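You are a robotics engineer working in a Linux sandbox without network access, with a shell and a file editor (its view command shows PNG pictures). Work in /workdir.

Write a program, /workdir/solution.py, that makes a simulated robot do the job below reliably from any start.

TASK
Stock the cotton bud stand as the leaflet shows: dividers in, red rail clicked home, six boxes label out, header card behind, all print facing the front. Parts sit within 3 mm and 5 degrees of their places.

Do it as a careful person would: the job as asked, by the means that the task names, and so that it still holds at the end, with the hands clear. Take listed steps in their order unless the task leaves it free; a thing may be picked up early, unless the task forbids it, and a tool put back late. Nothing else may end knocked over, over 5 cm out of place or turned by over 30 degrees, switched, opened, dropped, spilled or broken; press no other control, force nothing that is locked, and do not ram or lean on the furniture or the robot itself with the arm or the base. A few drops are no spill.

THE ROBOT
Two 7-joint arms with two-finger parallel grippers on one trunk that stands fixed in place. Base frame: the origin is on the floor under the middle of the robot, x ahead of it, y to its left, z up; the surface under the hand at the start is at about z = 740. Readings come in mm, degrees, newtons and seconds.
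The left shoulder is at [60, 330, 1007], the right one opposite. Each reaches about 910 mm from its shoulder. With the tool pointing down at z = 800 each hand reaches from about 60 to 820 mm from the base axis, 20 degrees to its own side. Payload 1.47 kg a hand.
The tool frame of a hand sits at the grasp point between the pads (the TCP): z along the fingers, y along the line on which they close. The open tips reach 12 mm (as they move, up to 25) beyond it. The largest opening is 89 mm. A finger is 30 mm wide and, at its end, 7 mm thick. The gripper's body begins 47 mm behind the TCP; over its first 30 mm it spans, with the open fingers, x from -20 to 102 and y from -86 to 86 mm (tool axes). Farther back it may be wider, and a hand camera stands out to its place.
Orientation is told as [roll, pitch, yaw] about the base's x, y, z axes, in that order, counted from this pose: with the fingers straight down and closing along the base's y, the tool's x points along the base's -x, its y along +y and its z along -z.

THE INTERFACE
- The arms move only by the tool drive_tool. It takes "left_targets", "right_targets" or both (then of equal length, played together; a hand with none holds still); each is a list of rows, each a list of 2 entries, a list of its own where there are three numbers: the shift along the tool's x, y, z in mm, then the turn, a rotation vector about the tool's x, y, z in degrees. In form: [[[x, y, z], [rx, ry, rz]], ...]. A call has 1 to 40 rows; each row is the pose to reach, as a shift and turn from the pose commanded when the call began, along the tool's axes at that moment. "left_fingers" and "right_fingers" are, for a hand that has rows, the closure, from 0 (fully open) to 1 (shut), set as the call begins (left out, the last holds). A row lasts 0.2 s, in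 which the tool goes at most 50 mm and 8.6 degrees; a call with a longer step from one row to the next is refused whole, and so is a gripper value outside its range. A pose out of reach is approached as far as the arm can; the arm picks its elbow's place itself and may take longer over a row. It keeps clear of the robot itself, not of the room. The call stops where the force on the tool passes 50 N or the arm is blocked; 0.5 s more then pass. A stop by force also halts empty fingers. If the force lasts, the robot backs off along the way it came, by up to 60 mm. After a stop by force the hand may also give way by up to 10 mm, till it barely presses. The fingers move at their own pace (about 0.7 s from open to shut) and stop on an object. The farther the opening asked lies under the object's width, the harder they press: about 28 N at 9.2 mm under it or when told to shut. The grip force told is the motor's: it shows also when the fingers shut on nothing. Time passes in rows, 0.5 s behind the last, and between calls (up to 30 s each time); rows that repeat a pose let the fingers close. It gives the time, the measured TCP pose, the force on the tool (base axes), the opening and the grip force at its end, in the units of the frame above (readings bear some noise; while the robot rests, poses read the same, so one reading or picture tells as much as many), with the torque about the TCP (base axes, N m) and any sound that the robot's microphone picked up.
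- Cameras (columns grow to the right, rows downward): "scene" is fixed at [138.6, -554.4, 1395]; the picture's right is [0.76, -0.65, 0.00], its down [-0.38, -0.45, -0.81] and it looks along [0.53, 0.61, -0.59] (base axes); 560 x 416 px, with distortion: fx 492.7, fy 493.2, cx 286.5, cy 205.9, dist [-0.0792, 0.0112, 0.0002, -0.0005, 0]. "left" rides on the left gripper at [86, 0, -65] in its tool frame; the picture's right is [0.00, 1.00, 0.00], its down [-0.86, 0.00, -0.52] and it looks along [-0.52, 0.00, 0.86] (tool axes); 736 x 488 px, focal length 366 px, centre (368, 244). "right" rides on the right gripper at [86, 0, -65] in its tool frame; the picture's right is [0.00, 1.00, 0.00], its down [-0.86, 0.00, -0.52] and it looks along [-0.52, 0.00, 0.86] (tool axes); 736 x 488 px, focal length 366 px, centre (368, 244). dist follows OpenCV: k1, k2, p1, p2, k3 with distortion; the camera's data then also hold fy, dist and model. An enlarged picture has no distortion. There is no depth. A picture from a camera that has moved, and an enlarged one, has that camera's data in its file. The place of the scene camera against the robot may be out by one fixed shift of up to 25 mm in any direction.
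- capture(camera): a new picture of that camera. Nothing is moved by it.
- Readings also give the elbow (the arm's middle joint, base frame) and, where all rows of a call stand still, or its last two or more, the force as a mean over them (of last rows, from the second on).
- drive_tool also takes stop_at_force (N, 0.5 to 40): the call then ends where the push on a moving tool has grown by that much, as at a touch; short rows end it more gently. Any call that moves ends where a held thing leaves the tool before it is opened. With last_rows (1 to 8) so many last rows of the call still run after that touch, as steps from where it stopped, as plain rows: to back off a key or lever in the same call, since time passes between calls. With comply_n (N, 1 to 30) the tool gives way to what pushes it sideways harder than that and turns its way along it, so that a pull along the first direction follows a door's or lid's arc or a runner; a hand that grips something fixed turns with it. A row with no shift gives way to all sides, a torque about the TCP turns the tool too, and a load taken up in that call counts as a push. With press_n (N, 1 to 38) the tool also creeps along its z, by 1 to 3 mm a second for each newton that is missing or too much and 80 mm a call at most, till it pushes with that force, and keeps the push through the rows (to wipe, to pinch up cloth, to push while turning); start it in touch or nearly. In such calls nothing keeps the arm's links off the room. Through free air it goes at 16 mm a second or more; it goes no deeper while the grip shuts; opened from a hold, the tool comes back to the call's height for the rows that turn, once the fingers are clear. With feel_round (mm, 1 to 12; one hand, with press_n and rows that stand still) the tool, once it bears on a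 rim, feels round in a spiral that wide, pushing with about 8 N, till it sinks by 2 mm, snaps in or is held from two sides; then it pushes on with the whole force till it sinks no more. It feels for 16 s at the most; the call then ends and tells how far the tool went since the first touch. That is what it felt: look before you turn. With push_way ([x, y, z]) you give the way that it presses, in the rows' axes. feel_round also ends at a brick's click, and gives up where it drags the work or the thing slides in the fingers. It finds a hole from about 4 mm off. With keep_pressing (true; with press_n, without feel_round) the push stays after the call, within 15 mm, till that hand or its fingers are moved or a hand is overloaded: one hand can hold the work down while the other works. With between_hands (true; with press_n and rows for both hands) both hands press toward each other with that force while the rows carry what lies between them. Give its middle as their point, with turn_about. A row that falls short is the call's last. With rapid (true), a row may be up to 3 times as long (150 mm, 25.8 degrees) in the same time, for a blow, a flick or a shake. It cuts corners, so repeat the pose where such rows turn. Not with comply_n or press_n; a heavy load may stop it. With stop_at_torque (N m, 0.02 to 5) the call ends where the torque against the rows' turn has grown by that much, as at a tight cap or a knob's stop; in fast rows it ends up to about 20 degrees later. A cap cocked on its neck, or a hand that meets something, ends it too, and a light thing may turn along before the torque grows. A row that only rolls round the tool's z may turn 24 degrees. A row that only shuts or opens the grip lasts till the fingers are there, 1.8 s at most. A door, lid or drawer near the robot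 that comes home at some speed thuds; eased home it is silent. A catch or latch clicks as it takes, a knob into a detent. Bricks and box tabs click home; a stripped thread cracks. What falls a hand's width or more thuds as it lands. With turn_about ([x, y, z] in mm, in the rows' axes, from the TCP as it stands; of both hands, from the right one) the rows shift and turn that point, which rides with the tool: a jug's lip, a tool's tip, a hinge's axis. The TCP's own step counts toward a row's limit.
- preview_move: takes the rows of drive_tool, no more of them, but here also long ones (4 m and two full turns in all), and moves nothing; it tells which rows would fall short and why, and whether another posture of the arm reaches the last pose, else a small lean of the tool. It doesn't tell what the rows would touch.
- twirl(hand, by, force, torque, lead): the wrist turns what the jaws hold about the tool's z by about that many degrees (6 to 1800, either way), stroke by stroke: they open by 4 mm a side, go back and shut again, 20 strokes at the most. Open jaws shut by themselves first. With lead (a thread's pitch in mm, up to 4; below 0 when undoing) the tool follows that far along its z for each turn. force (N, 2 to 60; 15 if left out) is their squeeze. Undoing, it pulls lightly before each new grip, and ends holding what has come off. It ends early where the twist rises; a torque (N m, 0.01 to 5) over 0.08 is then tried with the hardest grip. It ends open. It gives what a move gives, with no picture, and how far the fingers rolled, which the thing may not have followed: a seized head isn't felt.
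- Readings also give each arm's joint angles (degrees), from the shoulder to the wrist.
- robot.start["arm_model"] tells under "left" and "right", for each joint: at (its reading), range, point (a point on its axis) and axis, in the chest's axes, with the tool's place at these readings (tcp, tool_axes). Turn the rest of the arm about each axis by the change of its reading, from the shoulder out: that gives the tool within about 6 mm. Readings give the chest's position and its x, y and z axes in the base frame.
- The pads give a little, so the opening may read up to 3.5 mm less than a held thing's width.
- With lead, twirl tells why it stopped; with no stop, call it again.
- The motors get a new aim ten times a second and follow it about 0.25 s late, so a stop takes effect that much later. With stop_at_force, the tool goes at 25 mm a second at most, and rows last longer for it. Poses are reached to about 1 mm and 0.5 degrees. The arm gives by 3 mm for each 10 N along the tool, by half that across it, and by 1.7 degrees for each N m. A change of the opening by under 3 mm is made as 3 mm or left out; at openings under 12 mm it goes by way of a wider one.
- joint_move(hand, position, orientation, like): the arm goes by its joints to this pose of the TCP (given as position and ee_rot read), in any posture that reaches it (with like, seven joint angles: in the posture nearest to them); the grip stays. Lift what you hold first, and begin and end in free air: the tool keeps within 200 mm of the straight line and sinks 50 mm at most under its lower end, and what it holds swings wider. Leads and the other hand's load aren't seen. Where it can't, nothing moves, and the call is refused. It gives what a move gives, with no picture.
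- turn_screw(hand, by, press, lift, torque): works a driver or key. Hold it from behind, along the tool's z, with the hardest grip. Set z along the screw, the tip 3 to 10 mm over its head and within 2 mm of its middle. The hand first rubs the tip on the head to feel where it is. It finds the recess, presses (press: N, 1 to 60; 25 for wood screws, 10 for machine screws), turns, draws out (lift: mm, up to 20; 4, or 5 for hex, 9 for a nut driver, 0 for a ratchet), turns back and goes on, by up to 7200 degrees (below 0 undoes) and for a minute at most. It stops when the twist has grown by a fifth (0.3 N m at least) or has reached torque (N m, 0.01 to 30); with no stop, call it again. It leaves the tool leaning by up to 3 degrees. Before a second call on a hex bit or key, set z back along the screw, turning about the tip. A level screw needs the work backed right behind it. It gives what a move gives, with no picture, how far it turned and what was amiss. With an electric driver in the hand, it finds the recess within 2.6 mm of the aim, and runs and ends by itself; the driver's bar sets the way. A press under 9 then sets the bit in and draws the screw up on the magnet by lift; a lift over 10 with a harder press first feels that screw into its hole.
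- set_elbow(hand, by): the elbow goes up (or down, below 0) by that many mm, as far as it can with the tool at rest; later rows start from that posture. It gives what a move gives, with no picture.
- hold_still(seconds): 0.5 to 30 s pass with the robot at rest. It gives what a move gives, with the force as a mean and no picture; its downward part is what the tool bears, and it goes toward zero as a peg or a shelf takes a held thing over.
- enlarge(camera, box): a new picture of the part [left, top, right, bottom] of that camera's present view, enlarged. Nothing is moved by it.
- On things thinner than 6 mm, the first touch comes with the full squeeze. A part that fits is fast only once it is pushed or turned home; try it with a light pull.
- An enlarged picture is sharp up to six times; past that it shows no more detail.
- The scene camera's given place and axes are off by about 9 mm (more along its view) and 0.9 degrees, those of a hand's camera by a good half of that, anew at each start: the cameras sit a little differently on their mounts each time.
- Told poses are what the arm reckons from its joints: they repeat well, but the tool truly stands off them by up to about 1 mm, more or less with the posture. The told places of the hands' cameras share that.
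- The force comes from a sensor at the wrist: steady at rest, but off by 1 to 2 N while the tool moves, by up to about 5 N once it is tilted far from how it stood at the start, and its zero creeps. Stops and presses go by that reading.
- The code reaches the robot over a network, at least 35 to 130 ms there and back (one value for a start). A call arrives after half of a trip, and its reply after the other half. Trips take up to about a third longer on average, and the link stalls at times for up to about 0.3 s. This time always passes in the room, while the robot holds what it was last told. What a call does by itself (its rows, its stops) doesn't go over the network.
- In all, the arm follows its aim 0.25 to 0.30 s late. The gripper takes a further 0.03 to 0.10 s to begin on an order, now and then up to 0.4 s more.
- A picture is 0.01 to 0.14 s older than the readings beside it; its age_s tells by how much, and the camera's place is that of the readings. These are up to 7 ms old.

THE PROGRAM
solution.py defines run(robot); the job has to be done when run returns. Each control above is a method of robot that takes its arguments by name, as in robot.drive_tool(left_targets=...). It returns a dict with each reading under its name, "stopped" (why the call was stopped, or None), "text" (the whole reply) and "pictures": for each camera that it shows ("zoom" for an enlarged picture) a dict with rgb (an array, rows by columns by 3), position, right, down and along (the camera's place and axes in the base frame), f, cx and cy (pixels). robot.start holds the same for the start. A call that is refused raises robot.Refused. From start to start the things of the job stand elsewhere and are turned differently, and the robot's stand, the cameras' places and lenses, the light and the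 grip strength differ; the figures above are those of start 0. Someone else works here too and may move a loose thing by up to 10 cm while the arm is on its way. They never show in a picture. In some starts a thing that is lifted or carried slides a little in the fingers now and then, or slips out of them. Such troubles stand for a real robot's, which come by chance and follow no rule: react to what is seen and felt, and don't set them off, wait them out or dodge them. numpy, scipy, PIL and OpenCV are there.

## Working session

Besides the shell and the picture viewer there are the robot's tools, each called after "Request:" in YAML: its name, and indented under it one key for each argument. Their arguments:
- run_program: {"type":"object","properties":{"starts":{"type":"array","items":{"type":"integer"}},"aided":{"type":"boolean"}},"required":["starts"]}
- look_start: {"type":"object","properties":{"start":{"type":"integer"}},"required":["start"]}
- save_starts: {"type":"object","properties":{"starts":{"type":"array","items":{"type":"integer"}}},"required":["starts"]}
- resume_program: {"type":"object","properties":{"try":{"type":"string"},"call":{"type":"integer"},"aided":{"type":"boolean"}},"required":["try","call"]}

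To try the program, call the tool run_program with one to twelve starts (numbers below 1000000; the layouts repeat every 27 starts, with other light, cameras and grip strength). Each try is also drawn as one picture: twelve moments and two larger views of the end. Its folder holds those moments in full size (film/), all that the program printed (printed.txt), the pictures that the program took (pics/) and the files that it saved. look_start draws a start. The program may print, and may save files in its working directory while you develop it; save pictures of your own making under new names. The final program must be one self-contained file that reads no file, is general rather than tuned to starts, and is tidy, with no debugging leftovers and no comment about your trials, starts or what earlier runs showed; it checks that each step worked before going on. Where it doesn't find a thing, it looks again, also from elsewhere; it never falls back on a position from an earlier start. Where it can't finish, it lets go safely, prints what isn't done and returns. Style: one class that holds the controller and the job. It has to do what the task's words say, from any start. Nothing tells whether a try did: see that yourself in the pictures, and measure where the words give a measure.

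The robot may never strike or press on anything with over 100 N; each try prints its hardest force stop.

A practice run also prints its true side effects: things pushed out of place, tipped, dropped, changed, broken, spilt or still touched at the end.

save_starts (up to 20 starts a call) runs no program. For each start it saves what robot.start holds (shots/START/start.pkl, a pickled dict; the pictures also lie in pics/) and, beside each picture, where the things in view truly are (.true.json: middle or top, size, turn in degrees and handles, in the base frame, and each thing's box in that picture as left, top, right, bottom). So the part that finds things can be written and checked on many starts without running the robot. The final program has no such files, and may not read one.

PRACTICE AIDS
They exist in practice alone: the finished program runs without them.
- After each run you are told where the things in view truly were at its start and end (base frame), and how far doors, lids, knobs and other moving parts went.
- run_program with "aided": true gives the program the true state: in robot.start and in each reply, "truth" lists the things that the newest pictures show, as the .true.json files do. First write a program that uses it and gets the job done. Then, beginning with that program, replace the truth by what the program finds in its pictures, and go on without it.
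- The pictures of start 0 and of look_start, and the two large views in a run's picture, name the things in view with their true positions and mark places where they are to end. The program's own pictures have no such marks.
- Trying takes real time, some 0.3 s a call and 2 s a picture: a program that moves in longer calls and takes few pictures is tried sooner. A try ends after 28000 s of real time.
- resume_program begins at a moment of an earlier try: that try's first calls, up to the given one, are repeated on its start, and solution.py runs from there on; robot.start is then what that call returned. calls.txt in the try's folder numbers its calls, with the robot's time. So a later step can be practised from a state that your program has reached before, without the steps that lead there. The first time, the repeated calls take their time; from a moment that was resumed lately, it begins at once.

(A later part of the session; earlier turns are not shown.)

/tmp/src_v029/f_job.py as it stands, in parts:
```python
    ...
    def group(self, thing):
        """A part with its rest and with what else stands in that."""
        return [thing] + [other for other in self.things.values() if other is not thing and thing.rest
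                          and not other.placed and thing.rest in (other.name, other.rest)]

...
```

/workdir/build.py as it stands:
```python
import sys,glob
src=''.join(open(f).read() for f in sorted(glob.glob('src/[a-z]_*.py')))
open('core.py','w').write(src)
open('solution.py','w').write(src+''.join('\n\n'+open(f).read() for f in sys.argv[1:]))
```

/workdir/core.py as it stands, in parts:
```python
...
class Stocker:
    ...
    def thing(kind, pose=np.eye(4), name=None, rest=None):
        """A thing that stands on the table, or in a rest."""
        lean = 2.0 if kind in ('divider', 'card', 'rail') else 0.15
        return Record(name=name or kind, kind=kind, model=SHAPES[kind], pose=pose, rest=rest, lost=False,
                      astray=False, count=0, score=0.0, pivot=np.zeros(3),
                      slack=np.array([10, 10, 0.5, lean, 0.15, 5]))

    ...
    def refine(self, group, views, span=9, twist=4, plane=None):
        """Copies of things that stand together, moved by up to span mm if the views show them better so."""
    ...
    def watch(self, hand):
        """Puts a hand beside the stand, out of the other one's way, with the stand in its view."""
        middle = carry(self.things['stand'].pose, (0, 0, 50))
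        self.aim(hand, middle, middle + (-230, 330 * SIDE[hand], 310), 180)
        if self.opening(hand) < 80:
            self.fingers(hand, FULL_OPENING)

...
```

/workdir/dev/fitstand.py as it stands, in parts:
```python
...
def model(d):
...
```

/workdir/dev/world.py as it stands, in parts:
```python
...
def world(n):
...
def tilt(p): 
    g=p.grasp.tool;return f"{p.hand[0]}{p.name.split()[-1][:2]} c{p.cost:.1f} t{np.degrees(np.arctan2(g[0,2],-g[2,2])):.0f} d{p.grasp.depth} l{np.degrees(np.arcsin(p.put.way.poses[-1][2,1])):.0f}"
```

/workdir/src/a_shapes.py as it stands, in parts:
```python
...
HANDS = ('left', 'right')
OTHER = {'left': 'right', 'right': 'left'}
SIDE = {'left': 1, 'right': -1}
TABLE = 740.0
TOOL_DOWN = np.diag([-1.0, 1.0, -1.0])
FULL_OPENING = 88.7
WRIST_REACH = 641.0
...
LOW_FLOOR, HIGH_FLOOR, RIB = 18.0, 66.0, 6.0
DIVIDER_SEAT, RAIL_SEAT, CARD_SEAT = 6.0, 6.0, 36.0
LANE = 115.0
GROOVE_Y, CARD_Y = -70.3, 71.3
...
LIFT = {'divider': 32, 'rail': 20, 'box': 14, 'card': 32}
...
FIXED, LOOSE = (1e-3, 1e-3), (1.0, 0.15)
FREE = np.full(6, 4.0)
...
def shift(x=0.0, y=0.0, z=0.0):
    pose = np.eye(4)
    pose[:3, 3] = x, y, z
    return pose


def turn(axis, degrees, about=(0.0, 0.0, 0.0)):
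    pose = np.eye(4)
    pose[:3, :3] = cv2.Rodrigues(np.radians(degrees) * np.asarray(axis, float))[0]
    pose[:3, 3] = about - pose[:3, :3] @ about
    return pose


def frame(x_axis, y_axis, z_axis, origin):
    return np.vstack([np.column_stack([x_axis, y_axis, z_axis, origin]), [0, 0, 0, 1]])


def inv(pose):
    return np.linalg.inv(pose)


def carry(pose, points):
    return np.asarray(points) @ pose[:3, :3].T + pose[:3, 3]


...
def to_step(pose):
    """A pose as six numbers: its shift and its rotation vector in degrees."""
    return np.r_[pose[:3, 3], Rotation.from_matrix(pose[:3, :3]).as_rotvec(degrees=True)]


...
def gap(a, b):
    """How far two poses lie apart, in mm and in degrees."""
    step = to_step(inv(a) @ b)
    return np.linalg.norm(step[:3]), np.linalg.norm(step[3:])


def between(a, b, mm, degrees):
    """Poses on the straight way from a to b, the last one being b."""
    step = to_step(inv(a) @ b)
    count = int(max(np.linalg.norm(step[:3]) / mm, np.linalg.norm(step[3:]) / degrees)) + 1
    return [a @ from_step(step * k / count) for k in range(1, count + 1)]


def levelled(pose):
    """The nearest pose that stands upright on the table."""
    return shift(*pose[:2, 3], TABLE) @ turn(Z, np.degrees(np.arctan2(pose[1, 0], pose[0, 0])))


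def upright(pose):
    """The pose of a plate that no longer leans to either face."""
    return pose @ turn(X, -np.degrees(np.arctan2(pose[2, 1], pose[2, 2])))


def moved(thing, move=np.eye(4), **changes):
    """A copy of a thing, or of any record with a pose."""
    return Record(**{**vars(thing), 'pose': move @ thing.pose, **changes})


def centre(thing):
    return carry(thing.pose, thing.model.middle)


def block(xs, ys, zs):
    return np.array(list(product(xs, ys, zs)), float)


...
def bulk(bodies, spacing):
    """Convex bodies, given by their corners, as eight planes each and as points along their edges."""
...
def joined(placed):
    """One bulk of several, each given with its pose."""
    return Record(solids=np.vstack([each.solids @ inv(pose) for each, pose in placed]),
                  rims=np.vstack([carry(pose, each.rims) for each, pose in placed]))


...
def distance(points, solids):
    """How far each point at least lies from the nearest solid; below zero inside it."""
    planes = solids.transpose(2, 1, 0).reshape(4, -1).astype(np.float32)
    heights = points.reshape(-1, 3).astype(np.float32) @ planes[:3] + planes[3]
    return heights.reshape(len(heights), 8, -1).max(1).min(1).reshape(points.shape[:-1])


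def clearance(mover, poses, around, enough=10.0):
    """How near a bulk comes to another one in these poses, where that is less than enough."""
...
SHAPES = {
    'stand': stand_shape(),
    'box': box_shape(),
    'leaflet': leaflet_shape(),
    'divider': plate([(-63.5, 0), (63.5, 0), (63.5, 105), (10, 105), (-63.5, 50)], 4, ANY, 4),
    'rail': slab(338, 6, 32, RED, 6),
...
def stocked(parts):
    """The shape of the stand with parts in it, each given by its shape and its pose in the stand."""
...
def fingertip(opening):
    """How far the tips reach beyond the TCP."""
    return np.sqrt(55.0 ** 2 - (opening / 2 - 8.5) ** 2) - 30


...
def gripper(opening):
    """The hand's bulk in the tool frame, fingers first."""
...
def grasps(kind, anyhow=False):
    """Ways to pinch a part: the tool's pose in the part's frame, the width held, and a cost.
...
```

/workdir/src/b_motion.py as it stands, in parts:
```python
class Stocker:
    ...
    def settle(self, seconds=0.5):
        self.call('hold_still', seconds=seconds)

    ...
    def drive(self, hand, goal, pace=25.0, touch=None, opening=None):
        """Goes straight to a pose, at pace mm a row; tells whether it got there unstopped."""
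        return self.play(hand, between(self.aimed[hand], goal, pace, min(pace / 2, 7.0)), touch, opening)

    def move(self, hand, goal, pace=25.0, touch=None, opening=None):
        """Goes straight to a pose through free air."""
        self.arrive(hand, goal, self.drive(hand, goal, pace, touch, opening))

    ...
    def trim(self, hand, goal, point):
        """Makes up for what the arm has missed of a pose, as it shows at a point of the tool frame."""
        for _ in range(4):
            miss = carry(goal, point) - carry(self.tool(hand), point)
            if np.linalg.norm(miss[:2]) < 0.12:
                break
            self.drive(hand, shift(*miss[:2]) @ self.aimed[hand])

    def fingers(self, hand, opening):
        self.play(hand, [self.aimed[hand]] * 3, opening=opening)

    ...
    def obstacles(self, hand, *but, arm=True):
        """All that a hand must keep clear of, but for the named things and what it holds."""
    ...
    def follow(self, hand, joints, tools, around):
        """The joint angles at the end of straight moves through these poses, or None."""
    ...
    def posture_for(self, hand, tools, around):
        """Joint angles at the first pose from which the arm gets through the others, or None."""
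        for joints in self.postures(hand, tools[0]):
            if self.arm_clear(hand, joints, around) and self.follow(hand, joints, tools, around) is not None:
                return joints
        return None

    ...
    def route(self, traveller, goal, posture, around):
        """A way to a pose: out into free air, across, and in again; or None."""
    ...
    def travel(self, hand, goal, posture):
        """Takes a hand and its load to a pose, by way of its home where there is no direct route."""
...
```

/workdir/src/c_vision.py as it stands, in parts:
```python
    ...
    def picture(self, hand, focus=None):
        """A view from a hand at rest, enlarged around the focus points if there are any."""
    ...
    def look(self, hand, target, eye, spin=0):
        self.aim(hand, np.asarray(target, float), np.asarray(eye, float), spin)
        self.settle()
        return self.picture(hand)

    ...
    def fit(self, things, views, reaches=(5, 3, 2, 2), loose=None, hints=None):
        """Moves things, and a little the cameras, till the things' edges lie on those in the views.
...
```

```bash
cd /workdir; cat > src/e_planning.py <<'E'

    # ---- Planning a grasp for both ends of a trip ----

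    @staticmethod
    def places():
        """The places in the stand, in the leaflet's order, each with the ways that lead into it.

        A way lists the part's poses in the stand's frame, from above the place to where it is let
        go; at its mouth, the part's lead is about to enter. Long plates enter with a corner first.
        A box may lean forward on its way, which leaves the fingers room behind it.
        """
        def slot(kind, place, ways, lead=0 * X):
            return Record(kind=kind, place=place, ways=ways, lead=lead, part=None, sits=None)

        def way(place, steps, mouth, lead=0 * X):
            poses = [shift(x, y, z - place[2, 3]) @ place @ turn(Y, -tilt, lead) for x, y, z, tilt in steps]
            return [Record(poses=poses, mouth=mouth, cost=0)]

        slots = []
        for x in (LANE / 2, -LANE / 2):
            place = shift(x, -1.6, DIVIDER_SEAT) @ turn(Z, 90)
            steps = [(0, y, z, 0) for y, z in ((-3.5, HIGH_FLOOR + 28), (-3.5, HIGH_FLOOR + 3), (-3.5, LOW_FLOOR - 3),
                                               (0, LOW_FLOOR - 3), (0, DIVIDER_SEAT))]
            slots.append(slot('divider', place, way(place, steps, 1), 30 * X))
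        place, lead = shift(0, GROOVE_Y, RAIL_SEAT), -169 * X
        steps = ((4.5, -6, LOW_FLOOR + 26, 3.6), (4.5, -6, LOW_FLOOR + 3, 3.6), (4.5, 0, LOW_FLOOR + 3, 3.6),
                 (4.5, 0, LOW_FLOOR - 4, 3.6), (-3, 0, LOW_FLOOR - 4, 3.6), (-2.8, 0, LOW_FLOOR - 6, 0),
                 (-2.6, 0, RAIL_SEAT + 1, 0))
        slots.append(slot('rail', place, way(place, steps, 2, lead), lead))
        for front, back, floor, wall, over in ((1.15, 48.6, HIGH_FLOOR, RIB, DIVIDER_SEAT + 108),
                                               (GROOVE_Y + 3, -20.05, LOW_FLOOR, RAIL_SEAT + 32 - LOW_FLOOR, 98)):
            for x in (0, -LANE - 0.1, LANE + 0.1):
                ways = []
                for lean in (0, 3, 6, 8, 10, 12, 16, 20, 24):
                    overhang = wall * np.tan(np.radians(lean))
                    play = max((back - front - 43 - overhang) / 2, 0.9)
                    steps = [(play, over + 20), (play, over)] + [(play, floor + 2), (-1, floor + 2)] * int(overhang > 2.5)
                    poses = [shift(x, front + overhang + y, z) @ turn(X, lean) @ shift(y=21.5)
                             for y, z in steps + [(steps[-1][0], floor)]]
                    if overhang < 4.3:
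                        ways.append(Record(poses=poses, mouth=1, cost=(lean + 2 * overhang) / 7))
                slots.append(slot('box', shift(x, (front + back) / 2, floor), ways))
        place, lead = shift(0, CARD_Y, CARD_SEAT), -100 * X
        steps = ((2.5, 0, HIGH_FLOOR + 26, 2), (2.5, 0, HIGH_FLOOR + 3, 2), (2.5, 0, HIGH_FLOOR - 4, 2),
                 (-1.5, 0, HIGH_FLOOR - 4, 2), (-1.5, 0, HIGH_FLOOR - 5, 0), (0, 0, CARD_SEAT, 0))
        return slots + [slot('card', place, way(place, steps, 1, lead), lead)]

    def ways_into(self, slot, stand=None):
        stand = self.things['stand'].pose if stand is None else stand
        return [Record(**dict(vars(way), poses=[stand @ pose for pose in way.poses])) for way in slot.ways]

    def spots(self, part):
        """Ways to set a part down on free table near the stand: upright or, at a price, on one end."""
        stand, taken, ways = self.things['stand'].pose, [], []
        around = joined([(thing.model, thing.pose) for thing in self.things.values() if thing is not part]
                        + [(bulk(self.fences, 1e4), np.eye(4))])
        places = block(np.arange(360, 700, 20), np.arange(-400, 540, 20), [TABLE])
        room = distance(places + 8 * Z, around.solids)
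        costs = (np.linalg.norm(places - centre(part), axis=1) / 300 + np.abs(places - stand[:3, 3])[:, 1] / 200
                 + places[:, 0] / 300 - np.minimum(room, 110) / 30)
        for i in np.argsort(costs):
            if room[i] > 45 and len(taken) < 4 and all(np.linalg.norm(places[i] - other) > 90 for other in taken):
                taken.append(places[i])
                for yaw, tilt in product(np.arange(-180, 180, 30), (0, 90, -90) if part.kind == 'box' else [0]):
                    pose = frame(*levelled(stand)[:3, :3].T, places[i]) @ turn(Z, yaw) @ turn(Y, tilt)
                    pose = shift(z=TABLE - carry(pose @ shift(*-part.model.middle), part.model.corners)[:, 2].min()
                                 ) @ pose @ shift(*-part.model.middle)
                    if clearance(part.model, [pose], around, 25) >= 22:
                        ways.append(Record(poses=[shift(z=22) @ pose, pose], mouth=0,
                                           cost=costs[i] - costs.min() + (5 if tilt else abs(yaw) / 60)))
        return ways

    @staticmethod
    def approaches(thing):
        """How the fingers may meet a part: a far box may be tipped toward the robot as they shut."""
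        found = []
        for lean in (0, 5, -5, 10, -10, 15, -15, 20, -20, 25, -25) if thing.kind == 'box' and not thing.astray else [0]:
            pose = thing.pose if thing.astray else upright(thing.pose)
            pose = pose @ shift(y=32 * np.sin(np.radians(lean))) @ turn(X, lean, -21.5 * np.sign(lean) * Y)
            found.append(Record(poses=[pose, shift(z=LIFT[thing.kind]) @ pose], cost=abs(lean) / 7))
        return found

    def effort(self, hand, way, tools):
        """What a way costs with each of these grasps; infinite where the arm is too short or would come from below."""
        stretch = np.max([self.stretch(hand, pose @ tools) for pose in way.poses], axis=0)
        tilt = np.degrees(np.arccos(np.clip(-tools[..., :3, 2] @ way.poses[-1][2, :3], -1, 1)))
        cost = way.cost + tilt / 40 + np.maximum(stretch - 620, 0) / 25
        return np.where((stretch < WRIST_REACH) & (tilt < 92), cost, np.inf)

    def plan_take(self, hand, thing, grasp, around, budget=np.inf, room=3.0):
        """The cheapest free way to close the fingers on a part with this grasp, or None.

        A grasp by the very tips is for a plate that lies flat; they then go down to what it lies on.
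        """
        own = joined([(thing.model, thing.pose)])
        shy = shift(z=-room - 2) if grasp.depth < 6 else np.eye(4)
        for way in self.approaches(thing):
            cost = float(self.effort(hand, way, grasp.tool))
            tool, lifted = (pose @ grasp.tool for pose in way.poses)
            if cost >= budget or clearance(gripper(grasp.width), [tool @ shy], around) < room:
                continue
            for spare in (22, 32, 45, 14, 10) if thing.kind == 'box' else (20, 14, 10):
                opening = min(grasp.width + spare, 88)
                mover, before = gripper(opening), tool @ shift(z=-grasp.depth - 22)
                entry = between(before, tool @ shy, 10, 5)[::-1]
                if (clearance(mover, [tool], own) >= 4 and clearance(mover, entry[:1], around) >= room
                        and clearance(mover, entry + [before, lifted], around) >= room):
                    return Record(tools=[before, tool, lifted], opening=opening, cost=cost + (spare < 20) * 0.4)
        return None

    def plan_put(self, hand, kind, grasp, ways, around, budget=np.inf, room=3.0):
        """The cheapest free way to bring a part so held to its place, or None."""
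        costs = [float(self.effort(hand, way, grasp.tool)) for way in ways]
        for i in np.argsort(costs)[:12]:
            if costs[i] >= budget:
                break
            tools = [pose @ grasp.tool for pose in ways[i].poses]
            if clearance(gripper(grasp.width), tools[::-1], around) < room + 0.5:
                continue
            away = tools[-1] @ shift(z=-grasp.depth - 14)
            wanted = 14 + int(150 * abs(tools[-1][2, 1])) * (kind == 'box')
            for spare in (wanted, 22, 14, 10, 7) if kind == 'box' else (14, 10):
                opening = min(grasp.width + min(spare, wanted), 88)
                if clearance(gripper(opening), between(away, tools[-1], 12, 5), around) >= room - 0.5:
                    return Record(way=ways[i], tools=tools + [away], opening=opening, cost=costs[i] + (spare < 10) * 0.3)
        return None

    def plan(self, hand, part, ways, budget=12.0, anyhow=False, routed=True):
        """The cheapest grasp with which a hand can take a part and bring it along one of the ways, or None."""
        options, around, best = grasps(part.kind, anyhow), self.obstacles(hand, part.name, arm=False), None
        tools = np.array([grasp.tool for grasp in options])
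        taking = np.min([self.effort(hand, way, tools) for way in self.approaches(part)], axis=0)
        putting = np.full(len(options), np.inf)
        for way in ways:
            putting[taking < budget] = np.minimum(putting[taking < budget], self.effort(hand, way, tools[taking < budget]))
        least = np.array([grasp.cost for grasp in options]) + taking + putting
        failures = 0
        for i in np.argsort(least):
            if least[i] >= budget or failures > 50:
                break
            grasp = options[i]
            take = self.plan_take(hand, part, grasp, around, budget - grasp.cost - putting[i])
            put = take and self.plan_put(hand, part.kind, grasp, ways, around, budget - grasp.cost - take.cost)
            if not put:
                continue
            take.posture, put.posture = (self.posture_for(hand, each.tools, around) for each in (take, put))
            if take.posture is None or put.posture is None:
                failures += 1
                continue
            spin = abs(take.posture[6]) + abs(put.posture[6]) + abs(take.posture[6] - put.posture[6])
            cost = grasp.cost + take.cost + put.cost + spin / 30
            if cost < budget:
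                lifted = Record(hand=hand, pose=take.tools[-1], joints=self.follow(hand, take.posture, take.tools, around),
                                loaded=True, bulk=joined([(gripper(grasp.width), np.eye(4)), (part.model, inv(grasp.tool))]))
                if routed and self.route(lifted, put.tools[0], put.posture, around) is None:
                    failures += 7
                    continue
                best, budget = Record(hand=hand, part=part, grasp=grasp, take=take, put=put, cost=cost), cost - 0.1
        return best

    def choose(self, parts, ways, budget=12.0, anyhow=False):
        """The cheapest plan for any of these parts; no hand reaches far over to the other one's side."""
        best = None
        for part, hand in product(parts, HANDS):
            if SIDE[hand] * (centre(part) - self.things['stand'].pose[:3, 3])[1] > -130:
                best = self.plan(hand, part, ways, best.cost if best else budget, anyhow) or best
        return best
E
cat > src/f_hands.py <<'E'

    # ---- Taking and putting ----

    def grab(self, plan, wary=False):
        """Goes to a part, makes sure of where it is (if wary, its neighbours too), and closes the fingers on it."""
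        hand, part, grasp = plan.hand, plan.part, plan.grasp
        self.note('plan', part.name, hand, plan.cost, grasp.depth, grasp.width, to_step(grasp.tool))
        self.watch(OTHER[hand])
        self.fingers(hand, plan.take.opening)
        self.travel(hand, plan.take.tools[0], plan.take.posture)
        self.settle()
        views = [self.picture(hand)]
        copies = self.refine(self.group(part), views)
        self.note('close look', *copies)
        if copies[0].score < 0.55:
            part.lost = True
            raise RuntimeError(f'the {part.name} is not where it was')
        for copy in copies:
            if copy.score > 0.55:
                self.things[copy.name].pose = copy.pose
        for other in self.things.values():
            if wary and other.kind == 'box' and other is not part:
                copy = moved(other)
                self.fit([copy], views, (4, 2, 2))
                if copy.count > 90 and copy.score < 0.3:
                    other.lost = True
                    raise RuntimeError(f'the {other.name} is not where it was')
        take = self.plan_take(hand, part, grasp, self.obstacles(hand, part.name), room=1.0)
        if take is None:
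            raise RuntimeError(f'the way to the {part.name} is not free')
        self.move(hand, take.tools[0], pace=8, opening=take.opening)
        self.pinch(hand, part, grasp, take)
        return take

    def pinch(self, hand, part, grasp, take):
        """Goes in from before a part and closes the fingers on it; comes back out where that fails."""
        before, tool = take.tools[:2]
        if grasp.depth < 6:
            longer = fingertip(grasp.width) - fingertip(take.opening)
            there = (self.drive(hand, tool @ shift(z=-8), pace=4, touch=4)
                     and not self.drive(hand, tool @ shift(z=longer + 4), pace=0.6, touch=3))
            there = there and carry(inv(tool), self.tool(hand)[:3, 3])[2] > longer - 2
            self.drive(hand, self.aimed[hand] @ shift(z=-longer - 0.5), pace=2)
        else:
            there = self.drive(hand, tool, pace=4, touch=4)
        if there:
            self.fingers(hand, grasp.width - 4 if part.kind == 'box' else 0)
            width = self.state[hand + '_grip_width']
            if width > 2 and abs(width - grasp.width + 1) < 3 + 4 * (part.kind == 'divider' and grasp.width > 4):
                self.held = Record(hand=hand, part=part, grasp=Record(**vars(grasp)))
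                return
            self.fingers(hand, take.opening)
        self.drive(hand, before, pace=6, touch=8)
        raise RuntimeError(f'the fingers did not close on the {part.name}')

    def lift(self, plan, wary=False):
        take = self.grab(plan, wary)
        plan.part.rest = None
        self.move(plan.hand, take.tools[2], pace=5)

    def let_go(self, opening):
        hand, depth = self.held.hand, self.held.grasp.depth
        self.held = None
        self.fingers(hand, opening)
        self.move(hand, self.aimed[hand] @ shift(z=-depth - 14), pace=5)

    def way_for_held(self, ways):
        """How the part, as it is held now, can go along one of these ways; or None."""
        hand, part = self.held.hand, self.held.part
        around = self.obstacles(hand, arm=False)
        put = self.plan_put(hand, part.kind, self.held.grasp, ways, around, room=1)
        if put:
            put.posture = self.posture_for(hand, put.tools, around)
        return put if put and put.posture is not None else None

    def set_down(self, put):
        """Sets the held part down on the table."""
        hand, part = self.held.hand, self.held.part
        self.travel(hand, put.tools[0], put.posture)
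        self.drive(hand, shift(z=-6) @ put.tools[1], pace=2, touch=4)
        self.let_go(put.opening)
        self.lay(part, put.way.poses[-1])

    def slide_card(self):
        """Uncovers the divider beside the card: the card goes along its slot and up onto the slot's end."""
        card = self.things['card']

        def poses():
            rest = self.things['card rest'].pose
            slot = rest @ shift(y=carry(inv(rest), card.pose[:3, 3])[1]) @ turn(Z, 180 * (rest[0, 0] < 0))
            start = inv(slot) @ upright(card.pose)
            own = turn(Z, 180 * (start[0, 0] < 0))
            tilted = turn(Y, -np.degrees(np.arctan2(24, 93))) @ shift(100) @ own
            return [slot @ step for step in (shift(z=8) @ start, shift(start[0, 3] - 96, 0, 14) @ tilted,
                                             shift(10, 0, 14) @ tilted, shift(10, 0, 6.8) @ tilted)]

        plan = self.plan('left', card, [Record(poses=poses(), cost=0)], routed=False)
        if plan is None:
            raise RuntimeError('the card is out of reach')
        self.grab(plan)
        card.slack = card.slack + (0, 0, 1.5, 0, 2, 0)
        for pose, pace in zip(poses(), (3, 3, 6, 2)):
            self.move('left', pose @ plan.grasp.tool, pace)
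        self.let_go(18)
        self.settle()
        for copy in self.refine(self.group(card), [self.picture('left')], 4, 2):
            self.note('slid', copy)
            if copy.score > 0.75:
                self.things[copy.name].pose = copy.pose

    def sight_stand(self, hand, focus=()):
        """Finds the stand as this hand reckons; gives its view, and the other hand's made to agree."""
        self.settle()
        stand = self.things['stand']
        views = [self.picture(hand), self.picture(OTHER[hand], np.vstack([carry(stand.pose, stand.model.corners), *focus]))]
        for span in (14, 110):
            whole, = self.refine([stand], views, span, span / 4)
            agreed = self.fit([whole], views, (5, 3, 2, 2), [FIXED, LOOSE])
            self.note('stand', span, whole, to_step(inv(views[1].camera) @ agreed[1].camera))
            if whole.score > 0.62:
                bare = moved(whole, model=Record(**dict(vars(SHAPES['stand']), solids=stand.model.solids)))
                agreed = self.fit([bare], agreed, (2, 2), [FIXED, (0.1, 0.02)])
                stand.pose = bare.pose if gap(bare.pose, whole.pose)[0] < 1.5 else whole.pose
                return agreed
        stand.lost = True
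        raise RuntimeError('the stand is not where it was')

    def measure(self):
        """Finds anew where the stand is and how the held part sits in the fingers."""
        hand, part = self.held.hand, self.held.part
        views = self.sight_stand(hand, [carry(part.pose, part.model.corners)])
        grip = self.held.grasp.tool[:3, 3]
        held, = self.refine([moved(part, pivot=grip, slack=np.array([5, 0.3, 5, 0.2, 4, 0.2]))], views, 24, 16,
                            part.pose @ shift(*grip) @ turn(X, 90))
        self.fit([held], views, (3, 2, 2), [FIXED, (0.3, 0.05)])
        self.note('measured', self.things['stand'], held, to_step(inv(part.pose) @ held.pose))
        if held.score < 0.5:
            raise RuntimeError(f'the {part.name} is not to be seen in the hand')
        part.pose, self.held.grasp.tool = held.pose, inv(held.pose) @ self.tool(hand)

    def way_in(self, slot):
        put = self.way_for_held(self.ways_into(slot))
        if put is None:
            raise RuntimeError(f'the {self.held.part.name} cannot be brought to its place as it is held')
        return put

    def feel(self, hand, tools):
        """Follows poses till something stops the way down; a stop to the side moves the way over."""
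        bias = self.aimed[hand] @ inv(tools[0])
        for before, tool in zip(tools, tools[1:]):
            sideways = abs((tool - before)[2, 3]) < 0.5
            if not self.drive(hand, bias @ tool, pace=0.6 if sideways else 1.5, touch=4):
                if not sideways:
                    return
                bias = shift(*(self.aimed[hand] - bias @ tool)[:2, 3]) @ bias

    def insert(self, slot):
        """Brings the held part over its place and feels it in, a little aside if it does not go."""
        hand, part = self.held.hand, self.held.part
        put = self.way_in(slot)
        for _ in range(3):
            self.travel(hand, put.tools[0], put.posture)
            self.measure()
            put = self.way_in(slot)
            if gap(self.tool(hand), put.tools[0])[0] < 15:
                break
        for tool in put.tools[:put.way.mouth + 1]:
            self.move(hand, tool, pace=4, touch=5)
        for attempt, aside in enumerate((0, 0, 1, -1, 2, -2, 3, -3)):
            if attempt or slot.kind != 'box':
                self.measure()
                put = self.way_in(slot)
            offset = shift(*put.way.poses[-1][:3, 1] * aside * 0.3)
            mouth, *inside = [offset @ tool for tool in put.tools[put.way.mouth:-1]]
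            self.move(hand, mouth, pace=4, touch=8)
            if slot.kind != 'box':
                self.trim(hand, mouth, carry(inv(self.held.grasp.tool), slot.lead))
            self.feel(hand, [mouth] + inside + [shift(z=-4) @ inside[-1]])
            left = self.tool(hand)[2, 3] - inside[-1][2, 3]
            self.note('stopped', left, to_step(inv(self.things['stand'].pose @ slot.place) @ part.pose))
            if left < (3.5 if slot.kind == 'box' else 6):
                break
            self.move(hand, shift(z=mouth[2, 3] - self.tool(hand)[2, 3]) @ self.aimed[hand], pace=4)
        else:
            raise RuntimeError(f'the {part.name} does not go in')
        if slot.kind == 'rail':
            self.click_home(hand)
        self.let_go(put.opening)
        self.lay(part, self.things['stand'].pose @ slot.place)
        views = self.sight_stand(hand, [carry(part.pose, part.model.corners)])
        part.pose = self.things['stand'].pose @ slot.place
        seen, = self.refine([part], views, 4, 2)
        self.note('check', seen, to_step(inv(part.pose) @ seen.pose))
        part.pose = seen.pose
        if seen.score < 0.55 or not self.admit(part, slot):
            part.lost = True
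            raise RuntimeError(f'the {part.name} does not sit in its place')

    def click_home(self, hand):
        """Presses the held rail down ever harder, till a light pull no longer lifts it."""
        for force in (18, 28, 40):
            self.drive(hand, shift(z=-25) @ self.aimed[hand], pace=1, touch=force)
            if not self.drive(hand, shift(z=4) @ self.aimed[hand], pace=0.5, touch=3):
                return
        raise RuntimeError('the rail does not click home')

    def card_stretch(self, stand):
        """How far the left arm has to reach, at best, to put the card into a stand that stands so."""
        tools = np.array([grasp.tool for grasp in grasps('card') if grasp.depth > 25 and grasp.tool[2, 3] > 165
                          and grasp.tool[2, 2] < -0.7 and abs(grasp.tool[0, 3]) < 70])
        poses = self.ways_into(self.slots[-1], stand)[0].poses
        return np.max([self.stretch('left', pose @ tools) for pose in poses], axis=0).min()

    def draw_stand(self):
        """Pulls the left end of a stand nearer, behind its rail, till the card's slot is within reach."""
        stand = self.things['stand']
        for _ in range(4):
            if self.card_stretch(stand.pose) < WRIST_REACH - 7:
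                return
            around = joined([(thing.model, thing.pose) for thing in self.things.values() if thing is not stand])
            poses = [stand.pose]
            while (self.card_stretch(poses[-1]) > WRIST_REACH - 14 and len(poses) < 22
                   and clearance(SHAPES['stand'], poses[-1:], around) > 6):
                poses.append(poses[-1] @ turn(Z, 0.5, 208 * X))
            if len(poses) < 3:
                return
            self.watch('right')
            self.fingers('left', 0)
            around = self.obstacles('left')
            for spin in (180, 0):
                hook = shift(-135, GROOVE_Y + 19, LOW_FLOOR + 29) @ turn(Z, spin) @ frame(*TOOL_DOWN, 0 * X)
                above = shift(z=30) @ stand.pose @ hook
                posture = self.posture_for('left', [above, stand.pose @ hook, poses[-1] @ hook], around)
                if posture is not None:
                    break
            else:
                raise RuntimeError('the stand is out of reach')
            self.travel('left', above, posture)
            self.sight_stand('left')
            if gap(stand.pose, poses[0])[0] > 4:
                continue
            self.move('left', poses[0] @ hook, pace=4, touch=4)
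            self.play('left', [pose @ shift(y=-3) @ hook for pose in poses], touch=25)
            self.note('pulled', len(poses), self.force('left'))
            self.move('left', shift(*3 * stand.pose[:3, 1]) @ self.aimed['left'], pace=3)
            self.move('left', shift(z=40) @ self.aimed['left'], pace=8)
            stand.pose = poses[-1]
            self.sight_stand('left')
E
rm src/f_job.py
cat > src/h_job.py <<'E'

    # ---- The job ----

    def lay(self, part, pose):
        """Notes where a part was let go or found, away from its rest."""
        standing = part.kind == 'box' and pose[2, 2] > 0.998 and abs(pose[2, 3] - TABLE) < 3
        vars(part).update(vars(self.thing(part.kind, pose, part.name)))
        if not standing:
            vars(part).update(astray=True, pivot=part.model.middle, slack=FREE)

    def admit(self, part, slot):
        """Makes a part one with the stand if it sits in its place; tells whether it does."""
        sits, middle = inv(self.things['stand'].pose) @ part.pose, shift(*part.model.middle)
        mm, degrees = gap(slot.place @ middle, sits @ middle)
        if mm > 3.4 or degrees > 4:
            return False
        slot.part, slot.sits = self.things.pop(part.name), sits
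        self.restock()
        return True

    def restock(self):
        self.things['stand'].model = stocked([(slot.part.model, slot.sits) for slot in self.slots if slot.part])

    def fetch(self, slot, wary):
        """Picks up a part for a slot, first setting it down anew where no grasp serves both ends."""
        for _ in range(5):
            parts = [thing for thing in self.things.values() if thing.kind == slot.kind]
            parts = [part for part in parts if part.astray][:1] or parts
            plan = self.choose(parts, self.ways_into(slot))
            if plan:
                return self.lift(plan, wary)
            if slot.kind == 'box':
                part = min(parts, key=lambda part: centre(part)[0])
                plan = self.choose([part], self.spots(part), 16, anyhow=True)
                if plan is None:
                    break
                self.lift(plan, wary)
                self.set_down(plan.put)
            elif parts[0].rest == 'card rest' and slot.kind == 'divider' and self.things['card'].pose[2, 2] > 0.99:
                self.slide_card()
            else:
                break
        raise RuntimeError(f'no {slot.kind} can be brought to its place')

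    def fill(self, slot, wary=True):
        if slot is self.slots[3] and not self.held:
            self.draw_stand()
        if not self.held:
            self.fetch(slot, wary)
        self.insert(slot)

    def circle(self, target, round_=0):
        """Views of a place from all sides that the nearer hand gets to."""
        hand = 'left' if target[1] > self.things['stand'].pose[1, 3] - 60 else 'right'
        self.watch(OTHER[hand])
        self.fingers(hand, FULL_OPENING)
        views = []
        for bearing, out in ((-110, 200), (-50, 210), (10, 230), (65, 210), (125, 170), (0, 20)):
            eye = target + carry(turn(Z, -SIDE[hand] * (bearing + 25 * round_)), (-out, 0, 330 - out / 3))
            try:
                views.append(self.look(hand, target, eye, 180))
            except RuntimeError as trouble:
                self.note(trouble)
        return views

    def note(self, *things):
        pass
E
python build.py dev/rec.py dev/try1.py
cat > t.py <<'E'
from dev.world import *
import sys
for n in map(int,sys.argv[1:]):
    s=world(n);t0=time.time();out=[];stand=s.things['stand']
    try:
      for i,slot in enumerate(s.slots):
        if i==3:
            k=0;around=joined([(t.model,t.pose) for t in s.things.values() if t is not stand])
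            if s.card_stretch(stand.pose)>=WRIST_REACH-7:
                while s.card_stretch(stand.pose)>WRIST_REACH-14 and clearance(SHAPES['stand'],[stand.pose],around)>6: stand.pose=stand.pose@turn(Z,.5,208*X);k+=.5
                out.append(f'DRAW {k} {s.card_stretch(stand.pose):.0f}')
        parts=[t for t in s.things.values() if t.kind==slot.kind]
        p=s.choose(parts,s.ways_into(slot))
        if p is None and slot.kind=='divider':
            card=s.things['card'];rest=s.things['card rest'].pose
            card.pose=rest@shift(10,20,6.8)@turn(Y,-14.5)@shift(100);p=s.choose(parts,s.ways_into(slot))
        while p is None and slot.kind=='box' and len(out)<16:
            part=min(parts,key=lambda p:centre(p)[0]);q=s.choose([part],s.spots(part),16,True)
            if q is None: break
            s.lay(part,q.put.way.poses[-1]);out.append(f'STAGE {q.hand[0]} {part.pose[:2,3].round()}');p=s.choose(parts,s.ways_into(slot))
        if p is None: out.append('NONE');break
        out.append(tilt(p));p.part.pose=stand.pose@slot.place;assert s.admit(p.part,slot)
    finally: print(n,round(time.time()-t0),' | '.join(out),flush=True)
E
sed -i 's/p.name.split()\[-1\]\[:2\]/p.part.name.split()[-1][:2]/' dev/world.py; cp t.py dev/planall.py
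export OMP_NUM_THREADS=1 OPENBLAS_NUM_THREADS=1; (timeout 550 python t.py 0 1 2 3 4 5 6 7 8 9 10 11 12 13 > /tmp/o1 2>&1 &) ; timeout 550 python t.py 14 15 16 17 18 19 20 21 22 23 24 25 26 > /tmp/o2 2>&1; sleep 20; cat /tmp/o1 /tmp/o2
```

```text
0 74 r2 c1.2 t0 d42 l0 | l1 c3.1 t30 d34 l0 | rra c2.0 t0 d15 l0 | l3 c0.8 t0 d42 l0 | l1 c0.8 t0 d42 l0 | r4 c1.1 t0 d42 l0 | r5 c4.0 t0 d26 l10 | l2 c4.0 t0 d26 l10 | r6 c4.8 t-40 d26 l3 | lca c2.6 t15 d42 l0
1 50 r2 c1.2 t0 d42 l0 | l1 c3.0 t30 d34 l0 | rra c2.0 t0 d15 l0 | l3 c1.4 t8 d42 l0 | l1 c0.8 t0 d42 l0 | r5 c1.8 t-8 d42 l3 | r6 c3.9 t0 d26 l10 | l2 c4.0 t0 d26 l10 | r4 c4.0 t0 d26 l10 | lca c3.3 t40 d42 l0
2 58 r2 c1.7 t8 d42 l0 | l1 c3.2 t30 d34 l0 | lra c2.0 t0 d15 l0 | DRAW 7.0 625 | l3 c0.9 t0 d42 l0 | l1 c0.8 t0 d42 l0 | r5 c1.7 t-15 d42 l0 | r6 c3.8 t0 d18 l8 | l2 c4.0 t0 d26 l10 | r4 c4.0 t0 d26 l10 | lca c3.6 t40 d42 l0
3 102 r2 c1.2 t0 d42 l0 | l1 c3.0 t30 d34 l0 | lra c2.0 t0 d15 l0 | r6 c0.8 t0 d42 l0 | l1 c0.8 t0 d42 l0 | r5 c0.8 t0 d42 l0 | l2 c4.0 t0 d26 l10 | r4 c4.0 t0 d26 l10 | l3 c7.0 t8 d12 l6 | lca c3.5 t40 d42 l0
4 77 r2 c1.3 t0 d42 l0 | l1 c3.1 t30 d34 l0 | rra c2.0 t0 d15 l0 | DRAW 4.0 624 | l1 c1.6 t8 d42 l0 | l2 c0.9 t0 d42 l0 | r6 c1.1 t0 d42 l0 | r5 c3.9 t0 d26 l10 | r4 c4.3 t-8 d26 l10 | l3 c4.7 t0 d26 l10 | lca c3.8 t40 d42 l0
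5 58 r2 c1.6 t0 d42 l0 | l1 c3.1 t30 d34 l0 | lra c2.0 t0 d15 l0 | l1 c0.8 t0 d42 l0 | l2 c1.0 t0 d42 l0 | r5 c1.5 t-8 d42 l0 | r6 c4.2 t-8 d26 l10 | l3 c5.9 t0 d26 l10 | r4 c4.0 t0 d26 l10 | NONE
6 112 r2 c1.3 t0 d42 l0 | l1 c3.1 t30 d34 l0 | lra c2.0 t0 d15 l0 | DRAW 2.5 625 | l1 c0.8 t0 d42 l0 | l2 c0.9 t0 d42 l0 | r4 c1.2 t0 d42 l0 | r5 c3.8 t0 d18 l8 | r6 c5.4 t-22 d26 l12 | NONE
14 51 r2 c2.4 t15 d42 l0 | l1 c3.0 t30 d34 l0 | lra c2.0 t0 d15 l0 | DRAW 6.5 627 | l1 c0.8 t0 d42 l0 | l3 c0.9 t0 d42 l0 | l2 c2.1 t22 d42 l0 | r5 c4.6 t-8 d26 l10 | r4 c6.5 t-30 d26 l12 | r6 c7.4 t8 d18 l8 | lca c3.6 t40 d42 l0
15 138 r2 c1.7 t8 d42 l0 | l1 c3.2 t30 d34 l0 | lra c2.0 t0 d15 l0 | DRAW 12.5 625 | l1 c2.3 t22 d42 l0 | l3 c1.1 t0 d42 l0 | r5 c2.1 t0 d42 l6 | r6 c3.9 t0 d26 l10 | r4 c4.0 t0 d26 l10 | l2 c4.9 t15 d18 l8 | lca c4.3 t50 d34 l0
16 67 r2 c1.3 t0 d42 l0 | l1 c3.1 t30 d34 l0 | rra c2.0 t0 d15 l0 | l1 c0.8 t0 d42 l0 | l2 c0.9 t0 d42 l0 | r6 c1.3 t-8 d42 l0 | r5 c3.8 t0 d18 l8 | l3 c4.7 t0 d26 l10 | r4 c4.0 t0 d26 l10 | lca c2.7 t22 d42 l0
17 100 r2 c1.0 t0 d34 l0 | l1 c3.3 t30 d34 l0 | lra c2.0 t0 d15 l0 | r5 c1.6 t-15 d42 l0 | l3 c0.8 t0 d42 l0 | r6 c0.9 t0 d42 l0 | r4 c3.9 t0 d18 l8 | l1 c3.9 t0 d26 l10 | l2 c4.2 t8 d18 l8 | lca c3.9 t40 d42 l0
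18 63 r2 c1.2 t0 d42 l0 | l1 c3.1 t30 d34 l0 | rra c2.0 t0 d15 l0 | l1 c1.6 t15 d42 l0 | l2 c0.9 t0 d42 l0 | r5 c1.4 t-8 d42 l0 | r6 c3.9 t0 d18 l8 | r4 c4.6 t-15 d18 l8 | l3 c6.8 t0 d26 l10 | lca c4.0 t40 d42 l0
19 72 r2 c2.6 t30 d34 l0 | l1 c3.0 t30 d34 l0 | lra c2.0 t0 d15 l0 | DRAW 10.0 627 | l3 c2.0 t22 d42 l0 | l1 c0.8 t0 d42 l0 | l2 c3.9 t30 d42 l3 | r5 c4.2 t-8 d26 l10 | r4 c5.7 t-22 d26 l12 | r6 c4.7 t0 d26 l10 | lca c4.2 t40 d42 l0
```

```bash
cd /workdir; ls; wc -l src/*.py
```

```text
build.py
core.py
dev
lay.png
lay.py
lg.sh
m.png
m2.png
m3.png
o.png
o1
o2
old
p
pics
res.sh
runs
shots
solution.py
src
start0
t.py
t2.py
t3.py
t4.py
tab.py
  368 src/a_shapes.py
  316 src/b_motion.py
  204 src/c_vision.py
  168 src/d_finding.py
  167 src/e_planning.py
  248 src/f_hands.py
   67 src/h_job.py
 1538 total
```

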